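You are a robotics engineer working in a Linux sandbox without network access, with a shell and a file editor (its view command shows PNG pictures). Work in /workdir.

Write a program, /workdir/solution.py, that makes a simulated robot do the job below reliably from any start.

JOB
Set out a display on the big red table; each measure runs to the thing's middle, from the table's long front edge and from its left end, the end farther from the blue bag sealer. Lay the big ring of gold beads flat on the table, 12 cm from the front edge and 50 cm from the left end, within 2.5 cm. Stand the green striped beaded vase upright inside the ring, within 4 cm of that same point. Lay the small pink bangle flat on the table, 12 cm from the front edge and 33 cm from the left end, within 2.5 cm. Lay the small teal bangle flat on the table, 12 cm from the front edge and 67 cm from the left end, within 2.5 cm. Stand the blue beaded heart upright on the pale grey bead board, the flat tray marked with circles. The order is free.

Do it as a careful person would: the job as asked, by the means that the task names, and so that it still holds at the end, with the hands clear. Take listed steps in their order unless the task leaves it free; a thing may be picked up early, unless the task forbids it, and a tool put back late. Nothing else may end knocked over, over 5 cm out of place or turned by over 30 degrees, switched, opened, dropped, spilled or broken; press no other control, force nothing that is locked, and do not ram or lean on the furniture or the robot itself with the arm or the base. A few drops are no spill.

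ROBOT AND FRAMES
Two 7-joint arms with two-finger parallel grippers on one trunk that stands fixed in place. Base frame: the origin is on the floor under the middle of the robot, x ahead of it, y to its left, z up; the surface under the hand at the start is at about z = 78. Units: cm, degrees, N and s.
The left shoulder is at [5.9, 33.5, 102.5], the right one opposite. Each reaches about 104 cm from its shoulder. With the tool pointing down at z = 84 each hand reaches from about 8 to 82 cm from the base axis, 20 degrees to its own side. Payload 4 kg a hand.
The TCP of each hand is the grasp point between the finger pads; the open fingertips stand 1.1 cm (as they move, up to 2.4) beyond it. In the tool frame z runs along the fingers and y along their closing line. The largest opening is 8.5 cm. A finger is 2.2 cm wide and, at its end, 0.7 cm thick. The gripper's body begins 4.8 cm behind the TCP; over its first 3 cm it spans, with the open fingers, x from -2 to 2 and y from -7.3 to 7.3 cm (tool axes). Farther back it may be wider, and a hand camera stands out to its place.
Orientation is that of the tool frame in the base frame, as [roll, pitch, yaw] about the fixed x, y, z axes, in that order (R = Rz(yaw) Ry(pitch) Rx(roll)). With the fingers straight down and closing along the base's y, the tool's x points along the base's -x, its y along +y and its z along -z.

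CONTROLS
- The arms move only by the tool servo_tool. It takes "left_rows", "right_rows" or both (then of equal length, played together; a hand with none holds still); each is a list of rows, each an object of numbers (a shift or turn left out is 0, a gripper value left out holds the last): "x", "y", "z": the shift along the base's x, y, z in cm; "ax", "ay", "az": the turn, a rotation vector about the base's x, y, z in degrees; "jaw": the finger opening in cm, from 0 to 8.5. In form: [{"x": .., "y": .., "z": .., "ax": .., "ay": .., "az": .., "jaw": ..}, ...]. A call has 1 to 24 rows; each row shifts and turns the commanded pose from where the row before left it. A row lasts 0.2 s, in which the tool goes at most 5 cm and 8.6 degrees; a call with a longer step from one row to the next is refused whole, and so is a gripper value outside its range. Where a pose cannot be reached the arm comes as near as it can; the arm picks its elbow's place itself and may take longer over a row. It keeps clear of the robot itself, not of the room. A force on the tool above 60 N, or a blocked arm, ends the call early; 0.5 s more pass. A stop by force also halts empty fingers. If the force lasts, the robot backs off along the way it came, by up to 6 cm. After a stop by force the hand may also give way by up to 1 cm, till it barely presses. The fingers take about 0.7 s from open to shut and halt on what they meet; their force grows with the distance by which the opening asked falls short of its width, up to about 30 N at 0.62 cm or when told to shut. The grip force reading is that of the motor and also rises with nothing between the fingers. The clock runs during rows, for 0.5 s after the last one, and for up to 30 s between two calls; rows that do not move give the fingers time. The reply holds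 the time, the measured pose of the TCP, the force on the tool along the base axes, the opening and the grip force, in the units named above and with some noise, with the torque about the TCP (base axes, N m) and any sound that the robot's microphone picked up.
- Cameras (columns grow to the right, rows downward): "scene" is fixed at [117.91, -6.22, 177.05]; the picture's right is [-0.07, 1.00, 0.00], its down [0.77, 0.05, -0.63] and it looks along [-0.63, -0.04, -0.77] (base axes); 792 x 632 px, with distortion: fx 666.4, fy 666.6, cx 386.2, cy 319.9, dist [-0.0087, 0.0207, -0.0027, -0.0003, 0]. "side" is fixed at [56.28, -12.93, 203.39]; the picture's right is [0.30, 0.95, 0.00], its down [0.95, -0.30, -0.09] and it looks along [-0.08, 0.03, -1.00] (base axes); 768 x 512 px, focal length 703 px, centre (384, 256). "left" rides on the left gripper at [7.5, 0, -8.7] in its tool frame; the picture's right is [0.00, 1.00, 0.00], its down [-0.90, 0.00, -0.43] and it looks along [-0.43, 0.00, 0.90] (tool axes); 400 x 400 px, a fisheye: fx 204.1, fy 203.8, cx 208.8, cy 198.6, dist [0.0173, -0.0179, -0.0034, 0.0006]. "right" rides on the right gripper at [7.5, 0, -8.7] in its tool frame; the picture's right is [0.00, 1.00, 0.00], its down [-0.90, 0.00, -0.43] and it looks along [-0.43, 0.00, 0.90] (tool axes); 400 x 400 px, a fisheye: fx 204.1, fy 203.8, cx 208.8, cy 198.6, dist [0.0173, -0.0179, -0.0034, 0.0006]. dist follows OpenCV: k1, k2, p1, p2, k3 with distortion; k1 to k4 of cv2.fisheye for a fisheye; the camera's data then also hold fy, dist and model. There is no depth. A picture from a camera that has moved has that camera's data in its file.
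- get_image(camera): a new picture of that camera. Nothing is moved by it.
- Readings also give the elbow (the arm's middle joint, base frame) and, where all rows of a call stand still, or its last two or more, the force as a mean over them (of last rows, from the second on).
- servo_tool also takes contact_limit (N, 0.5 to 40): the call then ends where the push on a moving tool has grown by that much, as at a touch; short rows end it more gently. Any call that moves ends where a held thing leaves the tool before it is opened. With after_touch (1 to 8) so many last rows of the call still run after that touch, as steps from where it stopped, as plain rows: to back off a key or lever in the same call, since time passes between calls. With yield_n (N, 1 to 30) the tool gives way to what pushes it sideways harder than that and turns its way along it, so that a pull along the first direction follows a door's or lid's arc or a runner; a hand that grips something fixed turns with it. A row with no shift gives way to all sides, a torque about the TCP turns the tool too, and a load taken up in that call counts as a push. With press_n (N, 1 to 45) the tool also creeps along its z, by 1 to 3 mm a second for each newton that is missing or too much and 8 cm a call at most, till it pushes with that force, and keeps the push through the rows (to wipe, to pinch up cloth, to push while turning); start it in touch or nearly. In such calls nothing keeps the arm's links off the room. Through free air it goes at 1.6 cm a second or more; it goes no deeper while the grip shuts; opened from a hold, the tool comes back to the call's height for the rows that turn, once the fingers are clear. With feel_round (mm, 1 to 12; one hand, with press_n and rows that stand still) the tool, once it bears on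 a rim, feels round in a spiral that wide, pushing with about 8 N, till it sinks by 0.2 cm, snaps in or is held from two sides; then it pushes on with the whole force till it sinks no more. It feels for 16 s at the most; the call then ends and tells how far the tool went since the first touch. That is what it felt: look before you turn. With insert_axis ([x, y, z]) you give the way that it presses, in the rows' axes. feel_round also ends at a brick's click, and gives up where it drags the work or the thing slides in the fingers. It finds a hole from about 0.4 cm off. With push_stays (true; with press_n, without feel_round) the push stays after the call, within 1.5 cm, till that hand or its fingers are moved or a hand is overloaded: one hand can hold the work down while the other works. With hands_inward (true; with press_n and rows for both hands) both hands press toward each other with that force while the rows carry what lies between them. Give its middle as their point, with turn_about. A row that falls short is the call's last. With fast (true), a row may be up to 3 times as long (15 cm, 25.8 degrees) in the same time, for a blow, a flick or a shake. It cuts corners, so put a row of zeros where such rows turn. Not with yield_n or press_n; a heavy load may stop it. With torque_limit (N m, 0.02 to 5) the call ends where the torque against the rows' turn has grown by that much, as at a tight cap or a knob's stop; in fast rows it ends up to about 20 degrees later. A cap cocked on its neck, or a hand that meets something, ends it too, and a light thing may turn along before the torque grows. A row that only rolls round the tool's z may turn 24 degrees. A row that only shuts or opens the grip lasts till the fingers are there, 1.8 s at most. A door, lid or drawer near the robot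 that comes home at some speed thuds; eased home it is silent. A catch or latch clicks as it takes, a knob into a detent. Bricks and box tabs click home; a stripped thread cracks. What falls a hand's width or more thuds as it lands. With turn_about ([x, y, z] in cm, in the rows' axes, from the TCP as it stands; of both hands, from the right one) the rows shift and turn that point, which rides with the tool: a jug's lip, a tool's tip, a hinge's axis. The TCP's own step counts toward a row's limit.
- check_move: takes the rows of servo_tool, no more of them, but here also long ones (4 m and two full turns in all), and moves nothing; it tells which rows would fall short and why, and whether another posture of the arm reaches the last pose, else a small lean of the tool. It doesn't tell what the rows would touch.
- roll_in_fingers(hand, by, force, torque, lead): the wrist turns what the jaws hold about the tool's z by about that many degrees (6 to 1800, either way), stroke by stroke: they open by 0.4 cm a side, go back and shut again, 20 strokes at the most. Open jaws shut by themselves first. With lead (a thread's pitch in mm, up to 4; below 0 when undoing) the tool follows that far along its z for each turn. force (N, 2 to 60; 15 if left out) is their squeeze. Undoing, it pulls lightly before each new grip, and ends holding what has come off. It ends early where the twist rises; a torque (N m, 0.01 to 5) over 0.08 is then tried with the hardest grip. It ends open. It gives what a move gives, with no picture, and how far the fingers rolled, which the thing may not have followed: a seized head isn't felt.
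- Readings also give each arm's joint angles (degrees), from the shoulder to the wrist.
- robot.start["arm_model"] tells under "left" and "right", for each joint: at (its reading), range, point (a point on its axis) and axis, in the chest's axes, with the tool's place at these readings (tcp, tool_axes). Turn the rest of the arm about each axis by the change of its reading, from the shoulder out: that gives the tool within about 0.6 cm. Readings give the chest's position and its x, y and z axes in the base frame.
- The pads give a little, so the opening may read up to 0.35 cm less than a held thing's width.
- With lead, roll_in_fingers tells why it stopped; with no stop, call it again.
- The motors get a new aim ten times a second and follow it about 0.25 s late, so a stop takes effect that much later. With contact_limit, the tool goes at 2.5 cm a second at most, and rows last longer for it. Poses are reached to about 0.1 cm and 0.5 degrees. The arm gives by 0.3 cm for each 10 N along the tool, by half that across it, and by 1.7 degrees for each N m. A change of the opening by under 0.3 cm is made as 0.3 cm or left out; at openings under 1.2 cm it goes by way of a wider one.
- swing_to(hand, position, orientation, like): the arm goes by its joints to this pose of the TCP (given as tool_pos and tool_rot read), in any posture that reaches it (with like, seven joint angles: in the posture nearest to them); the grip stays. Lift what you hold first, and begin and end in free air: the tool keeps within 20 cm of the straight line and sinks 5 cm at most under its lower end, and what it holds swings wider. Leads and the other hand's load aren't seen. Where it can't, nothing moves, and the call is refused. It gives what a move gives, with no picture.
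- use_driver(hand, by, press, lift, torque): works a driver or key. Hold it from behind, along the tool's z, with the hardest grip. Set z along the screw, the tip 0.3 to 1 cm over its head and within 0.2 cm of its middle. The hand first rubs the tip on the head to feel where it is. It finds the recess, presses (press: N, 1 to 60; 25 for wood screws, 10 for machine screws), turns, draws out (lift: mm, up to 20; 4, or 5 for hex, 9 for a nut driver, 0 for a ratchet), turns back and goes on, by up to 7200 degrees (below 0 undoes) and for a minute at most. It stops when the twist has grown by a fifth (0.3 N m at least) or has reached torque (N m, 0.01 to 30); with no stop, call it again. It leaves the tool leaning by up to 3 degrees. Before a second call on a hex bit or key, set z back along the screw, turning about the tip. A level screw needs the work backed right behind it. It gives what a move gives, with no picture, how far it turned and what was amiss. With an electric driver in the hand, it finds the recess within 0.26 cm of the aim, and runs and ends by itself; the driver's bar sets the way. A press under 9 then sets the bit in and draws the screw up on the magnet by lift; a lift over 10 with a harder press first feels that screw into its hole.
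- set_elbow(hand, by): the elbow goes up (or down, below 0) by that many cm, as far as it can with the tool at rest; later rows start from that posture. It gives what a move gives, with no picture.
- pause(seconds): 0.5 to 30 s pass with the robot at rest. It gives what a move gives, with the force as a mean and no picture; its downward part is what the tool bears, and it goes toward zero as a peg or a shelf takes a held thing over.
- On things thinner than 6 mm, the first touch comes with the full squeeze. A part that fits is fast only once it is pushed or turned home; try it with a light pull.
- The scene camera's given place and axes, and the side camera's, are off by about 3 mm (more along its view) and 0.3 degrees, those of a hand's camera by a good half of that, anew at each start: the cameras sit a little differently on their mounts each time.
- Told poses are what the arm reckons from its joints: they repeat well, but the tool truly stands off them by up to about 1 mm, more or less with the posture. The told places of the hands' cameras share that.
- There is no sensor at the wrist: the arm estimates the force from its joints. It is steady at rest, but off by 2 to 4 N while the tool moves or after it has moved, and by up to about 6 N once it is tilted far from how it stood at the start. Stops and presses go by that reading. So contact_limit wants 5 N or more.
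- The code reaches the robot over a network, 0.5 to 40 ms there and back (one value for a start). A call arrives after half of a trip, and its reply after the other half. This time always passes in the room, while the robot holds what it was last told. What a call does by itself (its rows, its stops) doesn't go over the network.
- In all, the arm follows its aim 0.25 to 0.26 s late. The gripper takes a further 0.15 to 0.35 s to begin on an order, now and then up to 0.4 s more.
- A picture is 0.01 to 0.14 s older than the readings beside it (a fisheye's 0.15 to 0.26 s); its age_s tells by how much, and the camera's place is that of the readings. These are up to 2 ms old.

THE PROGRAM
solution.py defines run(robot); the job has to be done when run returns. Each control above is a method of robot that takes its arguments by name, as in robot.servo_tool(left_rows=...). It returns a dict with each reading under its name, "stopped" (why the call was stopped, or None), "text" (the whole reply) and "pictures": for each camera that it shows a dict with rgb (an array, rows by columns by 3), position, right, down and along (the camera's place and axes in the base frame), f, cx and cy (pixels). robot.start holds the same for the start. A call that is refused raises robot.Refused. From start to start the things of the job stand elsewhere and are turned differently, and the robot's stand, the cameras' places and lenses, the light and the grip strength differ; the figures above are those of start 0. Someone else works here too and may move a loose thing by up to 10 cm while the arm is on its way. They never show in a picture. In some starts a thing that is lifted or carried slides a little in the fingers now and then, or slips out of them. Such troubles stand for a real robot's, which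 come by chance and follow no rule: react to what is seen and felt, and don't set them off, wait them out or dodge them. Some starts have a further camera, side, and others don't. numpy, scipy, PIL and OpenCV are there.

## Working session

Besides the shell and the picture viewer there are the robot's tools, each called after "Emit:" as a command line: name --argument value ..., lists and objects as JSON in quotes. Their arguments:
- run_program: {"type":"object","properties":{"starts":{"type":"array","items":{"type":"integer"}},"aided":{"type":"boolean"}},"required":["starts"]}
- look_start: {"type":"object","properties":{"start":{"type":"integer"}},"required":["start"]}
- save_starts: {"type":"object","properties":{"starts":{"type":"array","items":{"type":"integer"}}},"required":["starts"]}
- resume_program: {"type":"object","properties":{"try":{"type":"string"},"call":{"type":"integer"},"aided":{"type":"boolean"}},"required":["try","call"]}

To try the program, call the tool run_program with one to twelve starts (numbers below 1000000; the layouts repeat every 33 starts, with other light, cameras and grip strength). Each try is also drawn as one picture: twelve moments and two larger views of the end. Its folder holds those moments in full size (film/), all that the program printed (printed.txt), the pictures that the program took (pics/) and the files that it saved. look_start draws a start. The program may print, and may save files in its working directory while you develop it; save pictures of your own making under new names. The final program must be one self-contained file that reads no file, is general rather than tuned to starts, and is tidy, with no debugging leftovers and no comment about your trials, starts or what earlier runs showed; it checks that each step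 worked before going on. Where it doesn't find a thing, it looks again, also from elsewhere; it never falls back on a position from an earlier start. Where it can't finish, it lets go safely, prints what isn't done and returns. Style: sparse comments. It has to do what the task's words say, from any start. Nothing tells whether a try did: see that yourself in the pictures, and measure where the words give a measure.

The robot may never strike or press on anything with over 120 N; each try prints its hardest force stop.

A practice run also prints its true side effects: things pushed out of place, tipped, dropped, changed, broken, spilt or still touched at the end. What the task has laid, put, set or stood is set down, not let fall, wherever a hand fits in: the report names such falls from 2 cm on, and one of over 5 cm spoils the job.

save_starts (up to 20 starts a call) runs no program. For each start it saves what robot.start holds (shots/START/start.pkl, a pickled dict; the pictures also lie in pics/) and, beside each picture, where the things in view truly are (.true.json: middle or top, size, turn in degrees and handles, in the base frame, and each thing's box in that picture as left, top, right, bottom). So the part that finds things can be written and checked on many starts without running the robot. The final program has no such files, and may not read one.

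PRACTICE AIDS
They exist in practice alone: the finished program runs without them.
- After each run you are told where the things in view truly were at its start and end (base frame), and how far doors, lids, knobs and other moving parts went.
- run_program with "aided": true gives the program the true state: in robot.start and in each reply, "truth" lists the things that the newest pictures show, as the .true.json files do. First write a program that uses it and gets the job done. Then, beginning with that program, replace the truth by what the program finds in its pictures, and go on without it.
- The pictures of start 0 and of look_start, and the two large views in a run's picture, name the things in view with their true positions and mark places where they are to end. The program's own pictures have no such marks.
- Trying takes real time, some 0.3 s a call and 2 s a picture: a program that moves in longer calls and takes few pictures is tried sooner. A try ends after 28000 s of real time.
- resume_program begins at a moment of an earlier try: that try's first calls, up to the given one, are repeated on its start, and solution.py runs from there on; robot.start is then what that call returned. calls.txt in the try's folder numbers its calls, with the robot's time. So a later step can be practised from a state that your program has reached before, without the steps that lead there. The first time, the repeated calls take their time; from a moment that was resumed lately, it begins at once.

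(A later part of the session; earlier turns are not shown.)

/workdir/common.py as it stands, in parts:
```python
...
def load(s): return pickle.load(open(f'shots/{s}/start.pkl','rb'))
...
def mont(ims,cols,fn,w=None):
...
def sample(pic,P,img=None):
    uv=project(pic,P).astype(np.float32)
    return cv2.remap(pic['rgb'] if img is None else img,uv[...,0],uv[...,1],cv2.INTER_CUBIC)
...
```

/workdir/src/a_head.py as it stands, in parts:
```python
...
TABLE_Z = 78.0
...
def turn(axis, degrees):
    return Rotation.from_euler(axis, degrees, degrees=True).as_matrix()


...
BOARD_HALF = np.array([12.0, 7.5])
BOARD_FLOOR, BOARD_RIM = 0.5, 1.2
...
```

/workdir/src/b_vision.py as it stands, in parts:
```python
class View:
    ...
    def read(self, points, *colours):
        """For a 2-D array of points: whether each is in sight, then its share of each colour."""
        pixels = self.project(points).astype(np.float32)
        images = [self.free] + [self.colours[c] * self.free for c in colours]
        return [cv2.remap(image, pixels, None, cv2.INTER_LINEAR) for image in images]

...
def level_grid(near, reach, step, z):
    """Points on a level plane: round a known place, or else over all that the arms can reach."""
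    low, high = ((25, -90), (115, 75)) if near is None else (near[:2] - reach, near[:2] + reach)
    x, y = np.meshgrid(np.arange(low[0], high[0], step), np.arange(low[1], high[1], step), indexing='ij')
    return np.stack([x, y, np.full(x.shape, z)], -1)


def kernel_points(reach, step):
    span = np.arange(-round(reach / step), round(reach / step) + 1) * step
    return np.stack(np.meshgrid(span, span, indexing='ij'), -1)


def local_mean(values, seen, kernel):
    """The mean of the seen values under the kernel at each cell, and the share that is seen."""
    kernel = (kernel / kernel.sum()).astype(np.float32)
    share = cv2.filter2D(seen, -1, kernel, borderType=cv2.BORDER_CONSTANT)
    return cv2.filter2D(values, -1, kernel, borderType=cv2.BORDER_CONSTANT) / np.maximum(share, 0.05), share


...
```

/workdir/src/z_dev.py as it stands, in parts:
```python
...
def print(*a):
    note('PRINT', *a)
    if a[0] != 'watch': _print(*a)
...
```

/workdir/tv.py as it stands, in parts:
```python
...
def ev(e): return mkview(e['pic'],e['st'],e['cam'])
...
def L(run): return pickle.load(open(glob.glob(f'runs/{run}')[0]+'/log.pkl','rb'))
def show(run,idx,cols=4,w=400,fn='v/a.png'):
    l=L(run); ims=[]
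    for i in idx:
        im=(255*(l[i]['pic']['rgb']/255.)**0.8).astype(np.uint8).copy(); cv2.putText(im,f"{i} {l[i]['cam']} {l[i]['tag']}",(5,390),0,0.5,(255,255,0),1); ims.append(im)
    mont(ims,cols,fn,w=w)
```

```bash
cd /workdir && sed -n 1,260p src/d_job.py
```

```text
class Table:
    """What is known of the table and the things on it."""

    def __init__(self):
        self.corner = None
        self.where = {}
        self.unsure = set()
        self.views = []
        self.clutter = np.zeros((0, 3))

    def point(self, from_front, from_left):
        return placed(np.array([from_front, -from_left, 0.0]), self.corner)

    def inset(self, point):
        """How far a point lies inside the table's front edge and left end."""
        depth, across, _ = (point[:3] - self.corner.at) @ self.corner.axes
        return min(depth, -across)

    def board_inset(self, point):
        board = self.where.get('board')
        return -np.inf if board is None else (BOARD_HALF - np.abs((point[:3] - board.at) @ board.axes)[:2]).min()

    def ground(self, point):
        """The point of the table or of the board that lies under a point."""
        return np.r_[point[:2], TABLE_Z + (BOARD_FLOOR if self.board_inset(point) > 0 else 0.0)]

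    def balls(self, names):
        return [placed_balls(BODIES[name].balls, self.where[name]) for name in names if name in self.where]

    def shapes(self, names, margin):
        return [part for balls in self.balls(names) for part in surface(balls, margin)]

    def rim(self):
        return [placed(BOARD_OUTLINE, self.where['board'])] if 'board' in self.where else []

    def find(self, view, name):
        near = self.where.get(name)
        others = [other for other in SOLIDS if other != name and other in self.where]
        view = view.without([placed(part, self.where[other]) for other in others for part in SOLIDS[other].parts])
        if name == 'board':
            return find_board(view, near)
        if name in HOOPS:
            return find_hoop(view, HOOPS[name], self.ground, near)
        return find_solid(view, SOLIDS[name], self.ground, near)

    def measure(self, view, name):
        """Takes a thing's place from a close view, and tells whether it was seen."""
        place = self.find(view, name)
        if place is not None:
            self.where[name] = place
            self.unsure.discard(name)
        return place is not None

    def glance(self, views, names):
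        """Checks known places against distant views; a thing that is new, moved or unseen becomes unsure."""
        for name in names:
            old = self.where.get(name)
            nearest = sorted(views, key=lambda view: 0 if old is None else gap(view.at, old.at))
            new = next(filter(None, (self.find(view, name) for view in nearest)), None)
            if new is None:
                self.unsure.add(name)
            elif old is None or upright(new) != upright(old) or gap(new.at, old.at) > (1.0 if name in HOOPS else 2.5):
                self.where[name] = new
                self.unsure.add(name)

    def map_clutter(self):
        discs = [placed(ellipse(hoop.radius + hoop.bead, hoop.radius + hoop.bead, hoop.bead / 2), self.where[name])
                 for name, hoop in HOOPS.items() if name in self.where]
        board = [(points[:, None] + ellipse(0.7, 0.7, 0, 8)).reshape(-1, 3) for points in self.rim()]
        points = find_clutter(self.views, self.shapes(SOLIDS, 1.5), discs, board)
        for balls in self.balls(BODIES):
            points = points[(np.linalg.norm(points[:, None] - balls[:, :3], axis=2) - balls[:, 3]).min(1) > 2.5]
        self.clutter = points[np.array([self.board_inset(point) < -1 for point in points], bool)]

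    def space(self, ignore=None, more=()):
        return Space([self.clutter, *self.rim(), *self.shapes(set(BODIES) - {ignore}, 0.0), *more])

    def done(self, name):
        place = self.where.get(name)
        if place is None or self.corner is None or not upright(place):
            return False
        if name == 'heart':
            return self.board_inset(place.at) > 3
        if name == 'vase':
            return self.done('ring') and gap(place.at, self.where['ring'].at) < 2.2
        return gap(place.at, self.point(FROM_FRONT, FROM_LEFT[name])) < 1.3

    def goals(self, name):
        """The points where a thing may be set for good now, the best first."""
        if name in HOOPS:
            return [self.point(FROM_FRONT, FROM_LEFT[name])]
        if name == 'vase':
            return [self.where['ring'].at] if self.done('ring') else []
        if 'board' not in self.where or any(self.board_inset(self.where[n].at) > -3 for n in HOOPS if n in self.where):
            return []
        return list(placed(box((0, -3, 3), (0, -1.5, 1.5), (BOARD_FLOOR,)), self.where['board']))

    def spare_spots(self, name):
        """Points near a thing where it would be in the way of nothing, the nearest first."""
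        goals = [self.goals(hoop)[0] for hoop in HOOPS if not self.done(hoop)]
        spots = [self.point(depth, along) for depth in (11, 15, 19, 23) for along in range(10, 111, 4)]
        spots = [spot for spot in spots if all(gap(spot, goal) > 16 for goal in goals)]
        return sorted(spots, key=lambda spot: gap(spot, self.where[name].at))

    def any_spots(self, name):
        return self.goals(name) + self.spare_spots(name)


def fingertips_at(point, heading, tilt, width):
    """The pose in which the fingertips, closed to a width, end just above a point of the ground."""
    pose = np.r_[point + (0.2 + 1.1 * abs(np.sin(np.radians(tilt)))) * UP, heading, tilt]
    return shifted(pose, -fingertip(width) * tool_axes(pose)[:, 2])


def grips(arm, name, place, ground):
    """Poses in which the arm could take a thing, and how awkward each is."""
    bearing, poses = arm.bearing(place.at), []
    usual = bearing - SIDEWAYS * arm.outward * (name == 'vase')
    if name in HOOPS:
        for side, heading, tilt in itertools.product((-90, 90), usual + np.arange(-60, 61, 12), range(0, 41, 4)):
            bead = place.at + HOOPS[name].radius * direction(heading + side) + min(tilt / 36, 0.7) * direction(heading)
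            poses.append(fingertips_at(ground(bead), heading, tilt, HOOPS[name].bead))
    elif name == 'heart' and upright(place):
        for end, tilt in itertools.product((0, 180), range(0, 41, 2)):
            pose = np.r_[place.at + 7.0 * UP, usual + wrap(heading_of(place.axes[:, 0]) + end - usual), tilt]
            poses.append(shifted(pose, -0.9 * tool_axes(pose)[:, 2]))
    elif name == 'heart':  # fallen, it fits between the fingers only at its point
        heading = usual + wrap(heading_of(place.axes[:, 2]) - usual)
        for tilt in range(-24, 33, 4):
            poses.append(fingertips_at(ground(placed((1.5 + tilt / 50) * UP, place)), heading, tilt, 6.5))
    elif upright(place):
        poses = [np.r_[place.at + 25.7 * UP, usual - arm.outward * swivel, 90] for swivel in (0, -10, 10, 20)]
    poses = np.array([pose for pose in poses if abs(pose[3] - usual) < 165]).reshape(-1, 5)
    return poses, 0.3 * np.minimum(np.abs(poses[:, 4]), 45) + ((poses[:, 3] - usual) / 25) ** 2


def settings(arm, name, grip, held, spots):
    """Poses that set a held thing on one of the spots, and how awkward each is."""
    tilt, middle, extra = lean(held), held.at, 0.0
    usual, swivels = (SIDEWAYS, (0, -10, 10, 20)) if name == 'vase' else (0, range(-72, 73, 12))
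    if name == 'heart' and tilt > 50:  # a fallen heart is tipped up only once it lies straight ahead of the arm
        swivels, extra = (0,), max(tilt - 62, 0)
        if tilt > 70 or abs(grip[3] - arm.bearing(grip)) > 25:
            solid = SOLIDS[name]
            tilt, middle, extra = grip[4], placed(solid.middle * UP, held), 40.0
            spots = [spot + placed(solid.middle * UP, solid.lying)[2] * UP for spot in spots if gap(spot, arm.shoulder) < 58]
    options = list(itertools.product(spots, swivels))
    poses = np.array([np.r_[spot, arm.bearing(spot) - arm.outward * (usual + swivel), tilt] for spot, swivel in options])
    poses = poses.reshape(-1, 5)
    poses[:, :3] -= tool_axes(poses) @ middle
    return poses, np.array([extra + gap(spot, spots[0]) + (swivel / 25) ** 2 for spot, swivel in options])


def way_out(name, pose):
    """The shift from a grip to where the fingers are clear of the thing."""
    return 7 * UP if pose[4] < 50 else -(13 if name == 'vase' else 7) * direction(pose[3])


def viewpoints(target, headings, tilts, distances):
    """Poses whose camera sees the target clear of the fingers, in the order given."""
    options = np.array([np.r_[target, heading, tilt, distance]
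                        for heading, distance, tilt in itertools.product(headings, distances, tilts)])
    axes = tool_axes(options)
    options[:, :3] -= axes[..., 2] * options[:, 5:] + 5 * axes[..., 0]
    return options[options[:, 2] <= CEILING, :5]


class Job:
    def __init__(self, robot):
        self.robot = robot
        self.troubles = (Trouble, robot.Refused)
        readings = dict(robot.start)
        self.arms = [Arm(robot, side, readings) for side in ('left', 'right')]
        self.table = Table()
        self.tries = Counter()
        self.searches = Counter()
        self.failed_grips = {name: [] for name in TASKS}
        self.set_aside = set()

    def other(self, arm):
        return self.arms[arm is self.arms[0]]

    def follow(self, arm, target):
        """Takes the hand and its load to a pose by a way that is clear and in reach; a load is kept low."""
        other, load, balls = self.other(arm), arm.load, hand_balls(arm.opening())
        centres, radii, _, _ = other.spread(other.pose()[None], hand_balls(other.opening()))
        space = self.table.space(load and load.name, [surface(np.c_[centres[0], radii], 1.0)])
        if load is None:
            routes = space.routes(arm, target, balls, 0.0, lambda pose: pose[0] > 30)
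        else:
            balls = np.vstack([balls, placed_balls(BODIES[load.name].balls, load.held)])
            routes = space.routes(arm, target, balls, 25.0, lambda pose: self.table.inset(load.place(pose).at) > 8)
        route = next((route for route in routes if not route or arm.reaches(route)), None)
        if route is None:
            raise Trouble(f'the {arm.side} arm finds no clear way')
        for pose in route:
            arm.move(pose, FAST if load is None else STEADY)

    def change_posture(self, arm, posture):
        """Swings the empty hand high above the table, where it is farthest from the vase."""
        vase = self.table.where.get('vase')
        spots = [np.array([44.0, arm.outward * y, CEILING]) for y in (12, 32, 52)]
        spot = max(spots, key=lambda at: 0 if vase is None else min(gap(at, vase.at), 26))
        poses = {'down': np.r_[spot, arm.bearing(spot), 8],
                 'level': np.r_[spot, arm.bearing(spot) - SIDEWAYS * arm.outward, 90]}
        self.follow(arm, poses[arm.posture])
        arm.swing(poses[posture], posture)

    def travel(self, arm, target):
        """Takes an empty hand to a pose, with the other one out of the way."""
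        if target is not arm.lookout:
            self.travel(self.other(arm), self.other(arm).lookout)
        if arm.posture is None:
            arm.move(shifted(arm.pose(), (arm.lookout - arm.pose())[2] * UP), FAST)
            arm.swing(arm.lookout, 'down')
        posture = 'level' if target[4] > 75 else 'down'
        if posture != arm.posture:
            self.change_posture(arm, posture)
        if np.abs(arm.pose() - target).max() > 1.0:
            self.follow(arm, target)

    def look(self, arm):
        self.table.views.append(arm.look())
        return self.table.views[-1]

    def survey(self):
        """Looks over the whole table from both lookouts and with the fixed cameras."""
        table = self.table
        for arm in sorted(self.arms, key=lambda arm: arm.pose()[2]):
            self.travel(arm, arm.lookout)
            arm.jaw(OPEN)
        table.views = []
        table.glance([self.look(arm) for arm in self.arms], THINGS)
        table.corner = table.corner or find_corner(table.views)
        self.search(THINGS)
        for camera in ('scene', 'side'):
            if camera in self.robot.start['pictures']:
                table.views.append(View(self.robot.get_image(camera=camera)['pictures'][camera]))
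        table.map_clutter()

    def search(self, names):
        """Looks from further places for things that aren't found, and for the table's corner."""
        table = self.table
        names = [name for name in names if name not in table.where and self.searches[name] < 4]
        self.searches.update(names)
        stations = ((-20, 56, 28), (28, 46, 10), (-35, 46, 10), (10, 58, 28))
        for (swivel, distance, tilt), arm in itertools.product(stations, self.arms[::-1]):
            names = [name for name in names if name not in table.where]
            if not names and table.corner is not None:
                return
            at = arm.shoulder + distance * direction(swivel * arm.outward)
            self.travel(arm, np.r_[at[:2], CEILING - 1, swivel * arm.outward, tilt])
            table.glance([self.look(arm)], names)
            table.corner = table.corner or find_corner([view for view in table.views if view.fisheye])

    def look_closely(self, name, swivels):
        """Takes the handier camera close to a thing, from a side that one of the swivels gives."""
        place, vase = self.table.where[name], self.table.where.get('vase')
        target, tilts, distances = placed(3 * UP, place), (5, 15, 28, 40), (20, 27, 34)
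        if name == 'vase' and upright(place):
```

```bash
cd /workdir && sed -n 260,490p src/d_job.py; cat tv.py summ.py
```

```text
        if name == 'vase' and upright(place):
            target, distances = placed(30 * UP, place), (11, 14)
        elif name == 'ring' and vase is not None and gap(vase.at, place.at) < 6:
            tilts = (50, 40)
        space, options = self.table.space(), []
        for arm in self.arms:
            poses = viewpoints(target, arm.bearing(target) + np.array(swivels), tilts, distances)
            costs = space.cost(arm, poses, hand_balls(OPEN)) + np.arange(len(poses)) + gap(arm.shoulder, target)
            costs += 5 * (gap(arm.pose(), arm.lookout) < 1)
            options += [(cost, arm, pose) for cost, pose in zip(costs, poses) if cost < np.inf]
        if options:
            _, arm, pose = min(options, key=lambda option: option[0])
            self.travel(arm, pose)
        return bool(options) and self.table.measure(self.look(arm), name)

    def inspect(self, name):
        """Measures a thing from close by, and searches for it if it isn't where it was."""
        for _ in range(2):
            self.search([name])
            if name not in self.table.where:
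                break
            if self.look_closely(name, (0, -30, 30)) or self.look_closely(name, (-50, 50)):
                return
            del self.table.where[name]
        raise Trouble(f'the {name} is not to be seen')

    def best_setting(self, space, arm, name, grip, held, spots):
        poses, costs = settings(arm, name, grip, held, spots)
        if not len(poses):
            return np.inf, None
        hand = hand_balls(BODIES[name].jaw)
        load = placed_balls(BODIES[name].balls * (1, 1, 1, 0 if name == 'vase' else 1), held)
        costs += space.cost(arm, poses, np.vstack([hand, load]))
        costs += space.cost(arm, np.array([shifted(pose, way_out(name, pose)) for pose in poses]), hand)
        return costs.min(), poses[costs.argmin()] if costs.min() < np.inf else None

    def plan(self, name, spots):
        """The arm and grip that best take a thing to one of the spots, or None."""
        place, space = self.table.where[name], self.table.space(name)
        hand, best = hand_balls(BODIES[name].jaw), (np.inf, None)
        for arm in self.arms:
            poses, costs = grips(arm, name, place, self.table.ground)
            if not len(poses):
                continue
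            costs += space.cost(arm, poses, hand)
            costs += space.cost(arm, np.array([shifted(pose, way_out(name, pose)) for pose in poses]), hand)
            for failed_arm, failed in self.failed_grips[name]:
                costs += 8 * (failed_arm is arm) * (np.abs(poses - failed) < (2, 2, 2, 8, 3)).all(1)
            for i in np.argsort(costs):
                if costs[i] >= best[0]:
                    break
                held = within(place, tool_place(poses[i]))
                cost = costs[i] + self.best_setting(space, arm, name, poses[i], held, spots)[0]
                if cost < best[0]:
                    best = cost, (arm, poses[i])
        return best[1]

    def aim(self, arm, name, pose, limit):
        """Looks at the thing once more and gives the grip that follows its small shift."""
        old = self.table.where[name]
        if not self.table.measure(arm.look(), name):
            raise Trouble(f'the {name} has gone from under the hand')
        new = self.table.where[name]
        swivel = (heading_of(new.axes[:, 0]) - heading_of(old.axes[:, 0]) + 90) % 180 - 90
        if gap(new.at, old.at) > limit or abs(swivel) > 15 or upright(new) != upright(old):
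            raise Trouble(f'the {name} has moved')
        shift = (new.at - old.at) * (1, 1, 0)
        if name == 'vase':  # seen from the side, its distance is less sure than it was from above
            shift = tool_axes(pose)[:, 1] * (shift @ tool_axes(pose)[:, 1])
            self.table.where[name] = Place(old.at + shift, old.axes)
        return np.r_[old.at + shift + turn('z', swivel) @ (pose[:3] - old.at), pose[3] + swivel, pose[4]]

    def take(self, arm, name, pose):
        """Closes the hand on a thing, looking at it on the way in, and lifts it."""
        body, out = BODIES[name], way_out(name, pose)
        if name == 'vase':
            self.travel(arm, shifted(pose, out + 12 * UP))
            self.aim(arm, name, pose, 4.0)
            if arm.move(shifted(pose, out), STEADY, feel=True):
                raise Trouble('the hand met something on its way to the vase')
        else:
            self.travel(arm, shifted(pose, out))
            arm.jaw(body.jaw)
        for before, after, limit in ((1.0, 0.5, 2.5), (0.5, 0.0, 1.2)):
            pose = self.aim(arm, name, pose, limit)
            arm.settle(shifted(pose, out * before))
            if arm.move(shifted(pose, out * after), SLOW, feel=True) and arm.distance(pose) > 0.5:
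                raise Trouble(f'the hand met something on its way to the {name}')
        arm.settle(pose)
        if name == 'heart':
            self.aim(arm, name, pose, 0.9)
        arm.jaw(0)
        if not arm.holds(name):
            raise Trouble(f'the fingers missed the {name}')
        view = arm.look()
        if name in HOOPS:
            self.table.measure(view, name)
        at, axes = within(self.table.where[name], arm.tool())
        arm.load = Load(name, arm.pose(), Place(at * (1, name in HOOPS, 1), axes), view)
        self.table.unsure.add(name)
        arm.move(shifted(arm.pose(), body.lift * UP), SLOW)

    def watch(self, arm):
        """Checks how a held heart or vase sits in the fingers, and whether the place that it goes to has moved."""
        load, view = arm.load, arm.look()
        self.table.where[load.name] = load.place(arm.pose())
        if load.name == 'vase':
            then, now = (fit_held(view, SOLIDS['vase'], tool_place(pose), load.held)
                         for view, pose in ((load.view, load.grip), (view, arm.pose())))
            spin = now.axes @ then.axes.T
            held = Place(now.at + spin @ (load.held.at - then.at), spin @ load.held.axes)
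            print('watch', held.at - load.held.at, lean(held) - lean(load.held))
            arm.load = load._replace(held=held)
        self.table.glance([view, self.other(arm).look().without(arm.fingers())], [SUPPORTS[load.name]])

    def hover(self, arm, spots_for):
        """Carries the load to just above the best of its spots, and gives the pose that sets it there."""
        name, grip, held, _ = arm.load
        pose = self.best_setting(self.table.space(name), arm, name, grip, held, spots_for(name))[1]
        if pose is None:
            raise Trouble(f'there is no room to set the {name} down')
        self.follow(arm, shifted(pose, BODIES[name].lift * UP))
        return pose

    def put(self, arm, spots_for):
        """Carries the load to one of its spots, sets it down and draws the hand back."""
        name, pose = arm.load.name, self.hover(arm, spots_for)
        if name in SOLIDS:
            self.watch(arm)
            pose = self.hover(arm, spots_for)
        above = shifted(pose, BODIES[name].lift * UP)
        arm.settle(above)
        touched = arm.move(shifted(pose, (0.0 if name in HOOPS else -0.5) * UP), SLOW, feel=True)
        if touched and arm.pose()[2] > pose[2] + (2.0 if name == 'heart' else 1.2):
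            arm.move(above, SLOW)
            raise Trouble(f'the {name} met something before it was down')
        self.table.where[name] = arm.load.place(pose)
        self.release(arm, name)

    def release(self, arm, name):
        arm.load = None
        if name in SOLIDS:
            arm.jaw(min(arm.opening() + 0.7, OPEN))
        arm.jaw(BODIES[name].jaw)
        arm.move(shifted(arm.pose(), way_out(name, arm.pose())), STEADY)

    def let_go(self, arm, name, origin):
        """After a step that failed: sets down what is still held, and backs the hand away."""
        self.table.unsure.add(name)
        if arm.load and arm.holds(name):
            try:
                return self.put(arm, lambda _: [origin] + self.table.spare_spots(name))
            except self.troubles as trouble:
                print(trouble)
        if arm.load:
            self.table.where[name] = arm.load.place(arm.pose())
        if arm.load and arm.holds(name):
            arm.move(shifted(arm.pose(), -25 * UP), SLOW, feel=True)
        if arm.load or arm.pose()[2] < origin[2] + (27 if name == 'vase' else 13):
            self.release(arm, name)

    def shift(self, name, spots_for):
        """Moves a thing to one of its spots. Tells whether there was a way to try it."""
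        self.table.map_clutter()
        plan = self.plan(name, spots_for(name))
        if plan is None:
            return False
        arm, pose = plan
        self.tries[name] += 1
        origin = self.table.ground(self.table.where[name].at)
        try:
            self.take(arm, name, pose)
            self.put(arm, spots_for)
        except self.troubles as trouble:
            print(trouble)
            self.failed_grips[name].append(plan)
            self.let_go(arm, name, origin)
        else:
            self.inspect(name)
        return True

    def step(self):
        """Moves the next thing that needs it. Tells whether there was anything to try."""
        table = self.table

        def to_do():
            return [name for name in TASKS if name in table.where and not table.done(name) and self.tries[name] < 8]

        names = to_do()
        for name in names:
            if SUPPORTS.get(name) in table.unsure & set(table.where):
                self.inspect(SUPPORTS[name])
            if table.goals(name) or not upright(table.where[name]):
                self.inspect(name)
                if table.done(name) or self.shift(name, table.goals if upright(table.where[name]) else table.any_spots):
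                    return True
        for name in reversed(names):
            if name not in self.set_aside:
                self.set_aside.add(name)
                self.inspect(name)
                if self.shift(name, table.spare_spots):
                    return True
        for name in [name for name in THINGS if name in table.unsure and name in table.where]:
            self.inspect(name)
        return not set(to_do()) <= set(names)

    def run(self):
        for _ in range(24):
            try:
                self.survey()
                if self.table.corner is None or not self.step():
                    break
            except self.troubles as trouble:
                print(trouble)
        for arm in self.arms:
            try:
                self.travel(arm, arm.lookout)
            except self.troubles as trouble:
                print(trouble)
        left = [task for name, task in TASKS.items() if not self.table.done(name)]
        print('Not done: ' + '; '.join(left) if left else 'The display is set out.')


def run(robot):
    Job(robot).run()
import time,sys
exec(''.join(open('src/'+f).read() for f in ('a_head.py','b_vision.py','c_arm.py','d_job.py')))
from common import *
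np.set_printoptions(precision=2,suppress=True,linewidth=200)
def mkview(pic,st,cam):
    v=View(pic)
    return v.without(Arm(None,cam,st).fingers()) if cam in('left','right') else v
def ev(e): return mkview(e['pic'],e['st'],e['cam'])
def floor_of(T):
    b=[t for t in T if t['name']=='bead board' and 'top' in t]
    if not b: return lambda p:np.r_[p[:2],78.]
    b=b[0]['top']; return lambda p:np.r_[p[:2],78.5 if abs(p[0]-b[0])<7.5 and abs(p[1]-b[1])<12 else 78.]
def rep(S):
    for k in S:
        v=S[k]; ok=np.array([x for x in v if x is not None])
        print(f'{k:34s} {len(ok)}/{len(v)}',*( ('mean',ok.mean(0),'maxabs',np.abs(ok).max(0)) if len(ok) else ()))
def L(run): return pickle.load(open(glob.glob(f'runs/{run}')[0]+'/log.pkl','rb'))
def show(run,idx,cols=4,w=400,fn='v/a.png'):
    l=L(run); ims=[]
    for i in idx:
        im=(255*(l[i]['pic']['rgb']/255.)**0.8).astype(np.uint8).copy(); cv2.putText(im,f"{i} {l[i]['cam']} {l[i]['tag']}",(5,390),0,0.5,(255,255,0),1); ims.append(im)
    mont(ims,cols,fn,w=w)
import sys,pickle,glob,re,numpy as np
np.set_printoptions(precision=1,suppress=True)
for d in sys.argv[1:]:
    o=open(d+'/out.txt').read(); C=pickle.load(open(d+'/calls.pkl','rb'))
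    m=re.search(r'CORNER \[(.*?)\]',o); c=np.array(m.group(1).split(),float)
    T=[t for x in C if x[0]!='plan' for t in (x[2].get('truth') or []) if 'front edge' in t['name']]
    e=(c[:2]-(T[0]['top'][0]-12.5,T[0]['top'][1]+65)) if T else ''
    P=[l.split()[1]+':'+('None' if 'None' in l else l.split("'")[1][0]+'%.0f'%float(l.split(']')[0].split(',')[-1])) for l in o.split('\n') if 'PLAN' in l]
    print(d[5:],'corner',e,' '.join(P),'searches',o.count('search>follow'),'checks',o.count(' check '),'|',[l[6:70] for l in o.split('\n') if l.startswith('PRINT') and 'set out' not in l or 'REFUSED' in l])
```

```bash
cd /workdir && cat common.py | head -60; ls runs | tail -15; ls shots | wc -l; ls shots/3; python3 -c "
import json
for t in json.load(open('shots/3/pics/000_scene.true.json')) if isinstance(json.load(open('shots/3/pics/000_scene.true.json')),list) else json.load(open('shots/3/pics/000_scene.true.json'))['things']: print(t)
" 2>&1 | cut -c1-220
```

```text
import pickle, json, glob, numpy as np, cv2
def load(s): return pickle.load(open(f'shots/{s}/start.pkl','rb'))
def truth(s):
    out={}
    for f in sorted(glob.glob(f'shots/{s}/pics/*.true.json')):
        for t in json.load(open(f))['things']:
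            k=(t['name'],tuple(t.get('centre',t.get('top',[]))))
            out[k]=t
    return list(out.values())
def mont(ims,cols,fn,w=None):
    if w: ims=[cv2.resize(i,(w,int(i.shape[0]*w/i.shape[1])),interpolation=cv2.INTER_AREA) for i in ims]
    H=max(i.shape[0] for i in ims);W=max(i.shape[1] for i in ims)
    rows=(len(ims)+cols-1)//cols
    M=np.zeros((rows*H,cols*W,3),np.uint8)
    for k,i in enumerate(ims):
        if i.ndim==2: i=np.dstack([i]*3)
        M[k//cols*H:k//cols*H+i.shape[0],k%cols*W:k%cols*W+i.shape[1]]=i
    cv2.imwrite(fn,M[...,::-1])
def project(pic,P):
    P=np.asarray(P,float); d=P-np.asarray(pic['position'])
    x=d@np.asarray(pic['right']); y=d@np.asarray(pic['down']); z=d@np.asarray(pic['along'])
    k=pic.get('dist'); f=pic['f']; fy=pic.get('fy',f)
    if pic.get('model')=='fisheye':
        r=np.hypot(x,y)+1e-9; t=np.arctan2(r,z); td=t*(1+k[0]*t**2+k[1]*t**4+k[2]*t**6+k[3]*t**8)
        u,v=x/r*td,y/r*td
    else:
        u,v=x/z,y/z
        if k is not None:
            r2=u*u+v*v; s=1+k[0]*r2+k[1]*r2*r2+k[4]*r2**3
            u,v=u*s+2*k[2]*u*v+k[3]*(r2+2*u*u), v*s+k[2]*(r2+2*v*v)+2*k[3]*u*v
    return np.stack([f*u+pic['cx'],fy*v+pic['cy']],-1)
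def sample(pic,P,img=None):
    uv=project(pic,P).astype(np.float32)
    return cv2.remap(pic['rgb'] if img is None else img,uv[...,0],uv[...,1],cv2.INTER_CUBIC)
def getp(s,name): return [t for t in truth(s) if t['name']==name]
def logs(pat='runs/00[45]_*'):
    for d in sorted(glob.glob(pat)):
        try: L=pickle.load(open(d+'/log.pkl','rb'))
        except Exception: continue
        for e in L: e['run']=d; yield e
def th(e,name): return [t for t in e['truth'] if t['name']==name]
010_start47
011_start47
012_start47
013_start48
013_start50
013_start51
013_start52
013_start53
013_start54
013_start57
013_start58
013_start59
013_start60
013_start61
013_start62
40
pics
start.pkl
{'name': 'bead ring', 'centre': [57.2, -19.0, 79.0], 'size': [14.0, 13.8, 2.0], 'yaw': 53.0, 'tilt': 0, 'foot_top_z': [78.0, 80.0], 'box': [285, 326, 357, 385]}
{'name': 'threading table front edge', 'top': [52.5, -14.0, 78.0], 'size': [112.0, 22.0], 'yaw': -90.0}
{'name': 'striped beaded vase', 'centre': [56.3, -59.7, 93.4], 'size': [13.6, 13.6, 30.7], 'yaw': 175.0, 'tilt': 0, 'foot_top_z': [78.0, 108.7], 'box': [153, 114, 240, 258]}
{'name': 'bead bangle', 'centre': [82.8, -5.0, 79.1], 'size': [7.9, 8.0, 1.2], 'yaw': -90.0, 'tilt': 0, 'foot_top_z': [78.5, 79.7], 'box': [223, 461, 271, 506]}
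{'name': 'bead bangle', 'centre': [83.3, -15.0, 79.1], 'size': [7.9, 8.0, 1.2], 'yaw': -90.0, 'tilt': 0, 'foot_top_z': [78.5, 79.7], 'box': [190, 424, 237, 466]}
{'name': 'beaded heart', 'centre': [58.8, 37.2, 83.4], 'size': [11.8, 5.4, 10.9], 'yaw': 23.0, 'tilt': 0, 'foot_top_z': [78.0, 88.9], 'box': [518, 527, 574, 614]}
{'name': 'bead board', 'top': [82.8, -10.0, 78.5], 'size': [20.0, 12.0], 'yaw': -90.0}
{'name': 'beaded duck', 'centre': [75.7, 16.5, 81.7], 'size': [5.0, 5.9, 7.4], 'yaw': -110.0, 'tilt': 0, 'foot_top_z': [78.0, 85.4], 'box': [342, 526, 383, 573]}
```

```bash
cd /workdir && cut -c1-170 runs/013_start61/out.txt | grep -v "servo\|swing" | sed -n 1,140p | cut -c1-130
```

```text
5 pic 0 left survey
6 pic 1 right survey
     find vase None
     find vase None
     find heart (array([44.25, 39.28, 78.  ]), '94', 'up')
     find board (array([ 76., -10.,  78.]), '90', 'up')
     find ring (array([ 47.68, -23.81,  78.  ]), '0', 'up')
     find pink None
     find pink None
     find teal (array([ 76.87, -15.3 ,  78.5 ]), '0', 'up')
9 pic 2 right survey>search
     find vase None
     find pink None
14 pic 3 left survey>search
     find vase None
     find pink None
19 pic 4 right survey>search
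     find vase (array([ 60.19, -58.74,  78.  ]), '0', 'up')
     find pink None
24 pic 5 left survey>search
     find pink None
29 pic 6 right survey>search
     find pink None
34 pic 7 left survey>search
     find pink None
39 pic 8 right survey>search
     find pink None
44 pic 9 left survey>search
     find pink None
45 pic 10 scene survey
46 pic 11 side survey
51 pic 12 right inspect
     find ring (array([ 47.69, -23.87,  78.  ]), '0', 'up')
   PLAN ring ('right', array([ 49.04, -29.72,  80.59,  12.97,   0.  ])) 0.0s
55 pic 13 right take>aim
     find ring (array([ 47.65, -23.92,  78.  ]), '0', 'up')
57 pic 14 right take>aim
     find ring (array([ 47.61, -23.9 ,  78.  ]), '0', 'up')
60 pic 15 right take
     find ring (array([ 47.63, -23.87,  78.  ]), '0', 'up')
70 pic 16 right inspect
     find ring (array([51.9 ,  1.54, 78.  ]), '0', 'up')
74 pic 17 left survey
75 pic 18 right survey
     find vase None
     find vase None
     find heart (array([44.25, 39.27, 78.  ]), '95', 'up')
     find board (array([ 76., -10.,  78.]), '90', 'up')
     find ring (array([52.06,  1.59, 78.  ]), '0', 'up')
     find pink None
     find pink None
     find teal (array([ 76.78, -14.8 ,  78.5 ]), '0', 'up')
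78 pic 19 right survey>search
     find pink None
83 pic 20 left survey>search
     find pink None
88 pic 21 right survey>search
     find pink None
93 pic 22 left survey>search
     find pink None
98 pic 23 right survey>search
     find pink None
103 pic 24 left survey>search
     find pink None
108 pic 25 right survey>search
     find pink None
113 pic 26 left survey>search
     find pink None
114 pic 27 scene survey
115 pic 28 side survey
120 pic 29 right inspect
     find teal (array([ 76.72, -14.85,  78.5 ]), '0', 'up')
   PLAN teal ('right', array([ 75.04, -11.89,  81.28,  26.76,  12.  ])) 0.1s
124 pic 30 right take>aim
     find teal (array([ 76.57, -14.92,  78.5 ]), '0', 'up')
127 pic 31 right take>aim
     find teal (array([ 76.58, -14.97,  78.5 ]), '0', 'up')
130 pic 32 right take
     find teal (array([ 76.81, -14.7 ,  78.5 ]), '0', 'up')
139 pic 33 right inspect
     find teal (array([ 51.71, -15.41,  78.  ]), '0', 'up')
143 pic 34 left survey
144 pic 35 right survey
     find vase None
     find vase None
     find heart (array([44.23, 39.27, 78.  ]), '94', 'up')
     find board (array([ 76., -10.,  78.]), '90', 'up')
     find ring (array([52.04,  1.58, 78.  ]), '0', 'up')
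     find pink None
     find pink None
     find teal None
     find teal None
147 pic 36 right survey>search
     find pink None
152 pic 37 left survey>search
     find pink None
157 pic 38 right survey>search
     find pink None
162 pic 39 left survey>search
     find pink None
167 pic 40 right survey>search
     find pink None
172 pic 41 left survey>search
     find pink None
177 pic 42 right survey>search
     find pink None
182 pic 43 left survey>search
     find pink None
183 pic 44 scene survey
184 pic 45 side survey
189 pic 46 right inspect
     find board (array([ 76., -10.,  78.]), '90', 'up')
194 pic 47 left inspect
     find heart (array([44.21, 39.14, 78.  ]), '94', 'up')
   PLAN heart ('left', array([ 44.18,  39.65,  85.75, -85.92,  34.  ])) 0.4s
197 pic 48 left take>aim
     find heart (array([44.19, 38.87, 78.  ]), '94', 'up')
200 pic 49 left take>aim
     find heart (array([44.22, 38.66, 78.  ]), '94', 'up')
203 pic 50 left take>aim
     find heart (array([44.16, 38.55, 78.  ]), '94', 'up')
205 pic 51 left take
210 pic 52 left put>watch
211 pic 53 right put>watch
     find board None
     find board (array([ 76., -10.,  78.]), '90', 'up')
222 pic 54 right inspect
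     find heart (array([ 80.17, -12.05,  79.2 ]), '-107', 'LYING')
225 pic 55 left survey
226 pic 56 right survey
     find vase None
     find vase None
     find heart (array([ 80.58, -11.58,  79.2 ]), '-106', 'LYING')
     find board (array([ 76., -10.,  78.]), '90', 'up')
     find ring (array([52.04,  1.59, 78.  ]), '0', 'up')
     find pink None
     find pink None
     find teal None
     find teal None
229 pic 57 right survey>search
```

```bash
cd /workdir && python3 -c "
from tv import *
show('013_start61',[0,1,29,30,33,35,46,53],cols=4,w=400)
"; cut -c1-170 runs/013_start61/out.txt | grep -n "PLAN\|PRINT\|check\|REFUS" | cut -c1-200 | head -40
```

```text
55:   PLAN ring ('right', array([ 49.04, -29.72,  80.59,  12.97,   0.  ])) 0.0s
125:   PLAN teal ('right', array([ 75.04, -11.89,  81.28,  26.76,  12.  ])) 0.1s
200:   PLAN heart ('left', array([ 44.18,  39.65,  85.75, -85.92,  34.  ])) 0.4s
279:   PLAN heart ('right', array([ 78.45, -11.54,  80.74, 163.01, -24.  ])) 0.0s
280:PRINT the right arm finds no clear way
298:   PLAN heart ('right', array([ 78.49, -11.51,  80.72, 162.84, -20.  ])) 0.0s
299:PRINT the right arm finds no clear way
317:   PLAN heart ('right', array([ 78.55, -11.54,  80.68, 162.99, -16.  ])) 0.0s
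318:PRINT the right arm finds no clear way
335:   PLAN heart ('right', array([ 78.44, -11.53,  80.74, 162.84, -24.  ])) 0.0s
336:PRINT the right arm finds no clear way
354:   PLAN heart ('right', array([ 78.49, -11.53,  80.72, 162.91, -20.  ])) 0.0s
355:PRINT the right arm finds no clear way
372:   PLAN heart ('right', array([ 78.5 , -11.55,  80.68, 162.88, -16.  ])) 0.0s
373:PRINT the right arm finds no clear way
391:   PLAN heart ('right', array([ 78.46, -11.55,  80.74, 162.68, -24.  ])) 0.0s
392:PRINT the right arm finds no clear way
409:   PLAN vase ('right', array([ 60.14, -58.74, 103.7 ,  30.05,  90.  ])) 0.0s
431:PRINT watch [-0.02  0.03 -0.57] 1.17144155909007
464:PRINT Not done: lay the pink bangle; stand the heart on the board
```

View /workdir/v/a.png

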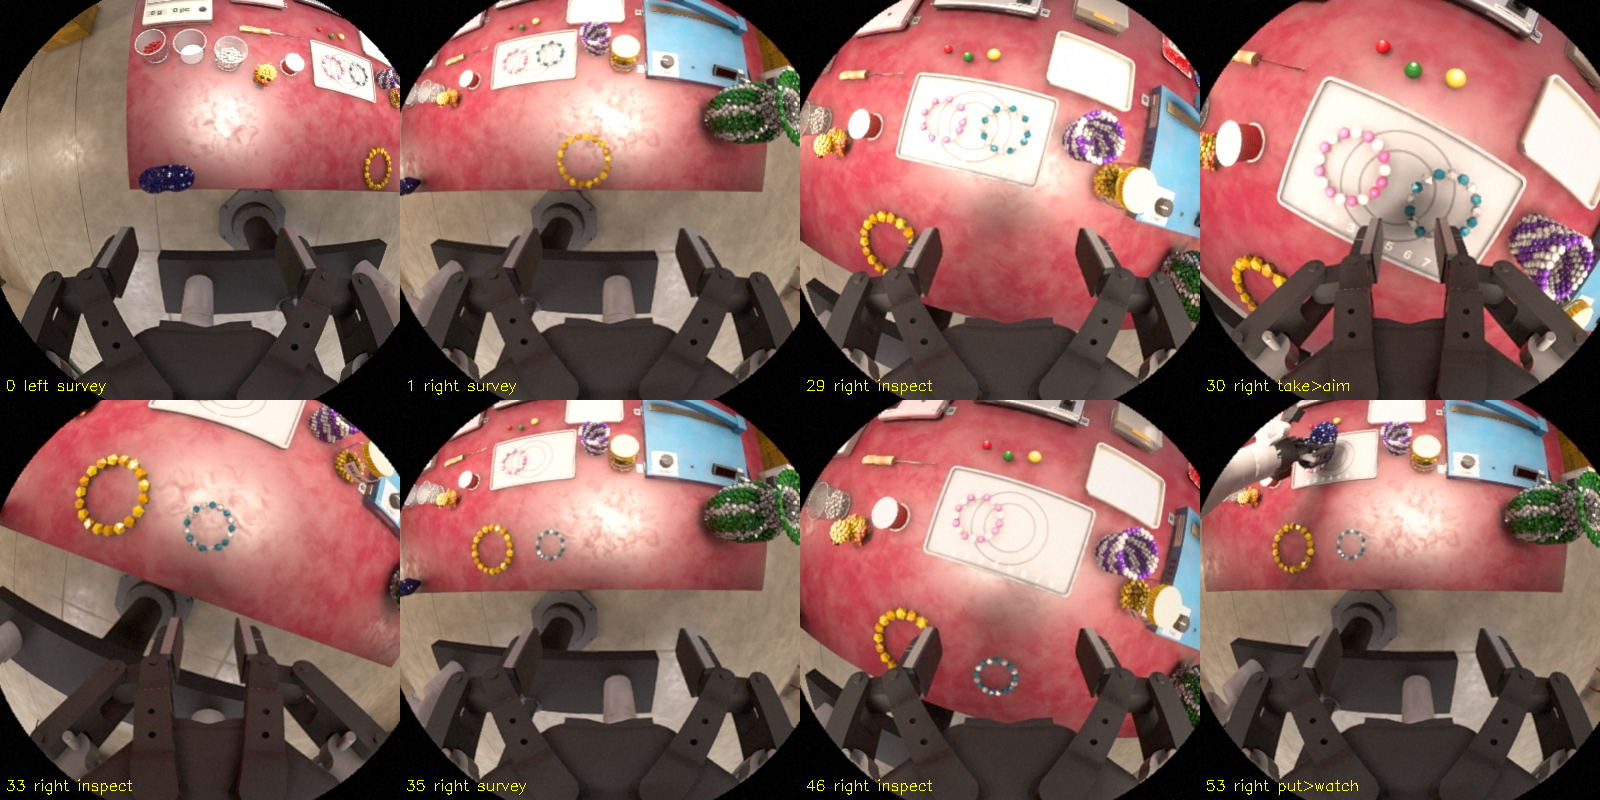

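```bash
cd /workdir && cat > t18.py <<'E'
from tv import *
def board_scores(views):
    step = 0.5
    grid = level_grid(None, 28.0, step, TABLE_Z + BOARD_RIM)
    seen, grey, red = np.mean([view.read(grid, 'grey', 'table') for view in views],0)
    grey,red=grey/np.maximum(seen,1e-3),red/np.maximum(seen,1e-3); seen=np.minimum(seen*len(views),1).astype(np.float32); grey*=seen; red*=seen
    offsets=kernel_points(17.0, step); S=[]
    for yaw in range(0, 180, 5):
        outside = (np.abs(offsets @ turn('z', yaw)[:2, :2]) - BOARD_HALF).max(-1)
        inner, inner_seen = local_mean(grey - 2 * red, seen, (outside < 0) * np.where(outside > -1.5, 3.0, 1.0))
        outer, outer_seen = local_mean(red - grey, seen, (outside > 0) & (outside < 1.5))
        S.append(np.where((inner_seen > 0.5) & (outer_seen > 0.6), (2 * inner + outer) / 3, 0))
    return grid,np.max(S,0)
for d in sorted(glob.glob('runs/008*')+glob.glob('runs/013*')):
    l=pickle.load(open(d+'/log.pkl','rb'))
    b=[t for e in l for t in e['truth'] if t['name']=='bead board' and 'top' in t][0]['top']
    sc=[e for e in l if e['cam']=='scene'][0]
    V=[ev(l[0]),ev(l[1]),ev(sc)]
    out=[]
    for vs in ([V[0]],[V[1]],[V[2]],V):
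        g,s=board_scores(vs); dist=np.hypot(g[...,0]-b[0],g[...,1]-b[1])
        f=np.where(dist>10,s,0); c=np.unravel_index(f.argmax(),f.shape)
        out.append('%.2f/%.2f@%3d,%3d'%(s[dist<2].max(),f.max(),*g[c][:2]))
    print(d[-2:],' | '.join(out))
E
time python3 t18.py
```

```text
40 0.80/0.45@ 90, 50 | 0.73/0.36@ 91,-18 | 0.73/0.52@ 95, 45 | 0.72/0.56@ 95, 45
41 0.77/0.43@ 91, 40 | 0.77/0.39@ 91,-26 | 0.83/0.66@ 59, 58 | 0.68/0.40@ 90, 41
44 0.79/0.68@ 91, 40 | 0.77/0.34@ 91,-26 | 0.75/0.44@ 92,-26 | 0.74/0.61@ 91, 40
45 0.75/0.33@ 89, 63 | 0.71/0.34@ 76,-80 | 0.83/0.36@ 29, -5 | 0.68/0.34@ 72,-84
46 0.49/0.11@ 91, 55 | 0.74/0.33@ 32,  0 | 0.84/0.57@ 33,-32 | 0.64/0.29@ 32,-40
47 0.78/0.43@ 32, -1 | 0.75/0.53@ 32,-41 | 0.80/0.67@110,  6 | 0.77/0.81@ 96, 46
48 0.76/0.51@ 90, 46 | 0.79/0.40@ 71,-84 | 0.79/0.53@102,  0 | 0.74/0.54@102,  1
50 0.75/0.50@ 90, 58 | 0.78/0.38@ 32,-41 | 0.81/0.55@ 29,  6 | 0.78/0.50@ 90, 58
51 0.80/0.41@ 89, 63 | 0.71/0.40@ 71,-84 | 0.84/0.44@ 29, 47 | 0.67/0.43@ 51, 67
52 0.74/0.54@ 50, 63 | 0.75/0.56@ 50,-80 | 0.82/0.35@ 29,-68 | 0.70/0.53@ 50, 68
53 0.58/0.25@ 32, 15 | 0.71/0.47@ 32,  0 | 0.80/0.54@ 33, 49 | 0.68/0.31@ 32,  5
54 0.74/0.74@ 91, 45 | 0.76/0.39@ 91,-21 | 0.82/0.48@ 91,-21 | 0.66/0.74@ 91, 45
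57 0.76/0.45@ 33, -1 | 0.77/0.53@ 33,-43 | 0.75/0.78@102, 41 | 0.69/0.78@102, 41
58 0.79/0.38@ 29,  0 | 0.69/0.27@ 78,-81 | 0.71/0.46@ 99, 43 | 0.63/0.42@ 99, 43
59 0.83/0.31@ 89, 63 | 0.78/0.39@ 71,-84 | 0.82/0.59@101,  1 | 0.78/0.62@102,  2
60 0.75/0.48@ 90, 58 | 0.75/0.49@ 32,  0 | 0.75/0.74@ 99, 35 | 0.67/0.66@ 98, 35
61 0.76/0.64@ 32, -2 | 0.73/0.54@ 32,-38 | 0.76/0.73@ 96, 37 | 0.75/0.72@110, -6
62 0.73/0.39@ 90, 50 | 0.72/0.41@ 91,-18 | 0.82/0.39@ 29,-50 | 0.71/0.39@ 90, 50
real	0m40.265s
user	0m39.727s
sys	0m0.372s
```

```bash
cd /workdir && cat > t19.py <<'E'
from tv import *
ims=[]
for run,f in (('013_start54',(91,45)),('008_start47',(96,46)),('013_start57',(102,41)),('013_start61',(96,37))):
    l=L(run)
    b=[t for e in l for t in e['truth'] if t['name']=='bead board' and 'top' in t][0]['top']
    sc=[e for e in l if e['cam']=='scene'][0]
    ci=[e for e in l if e['tag']=='inspect' and np.hypot(*(np.array(e['pic']['position'][:2])-b[:2]))<18][0]
    for c,es in ((b,(l[0],l[1],sc,ci)),(f,(l[0],sc))):
        g=level_grid(np.array(c[:2],float),16,0.125,78.8)[::-1,::-1]
        for e in es: ims.append(sample(e['pic'],g))
mont(ims,6,'v/a.png')
E
python3 t19.py
```

```text
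(no output)
```

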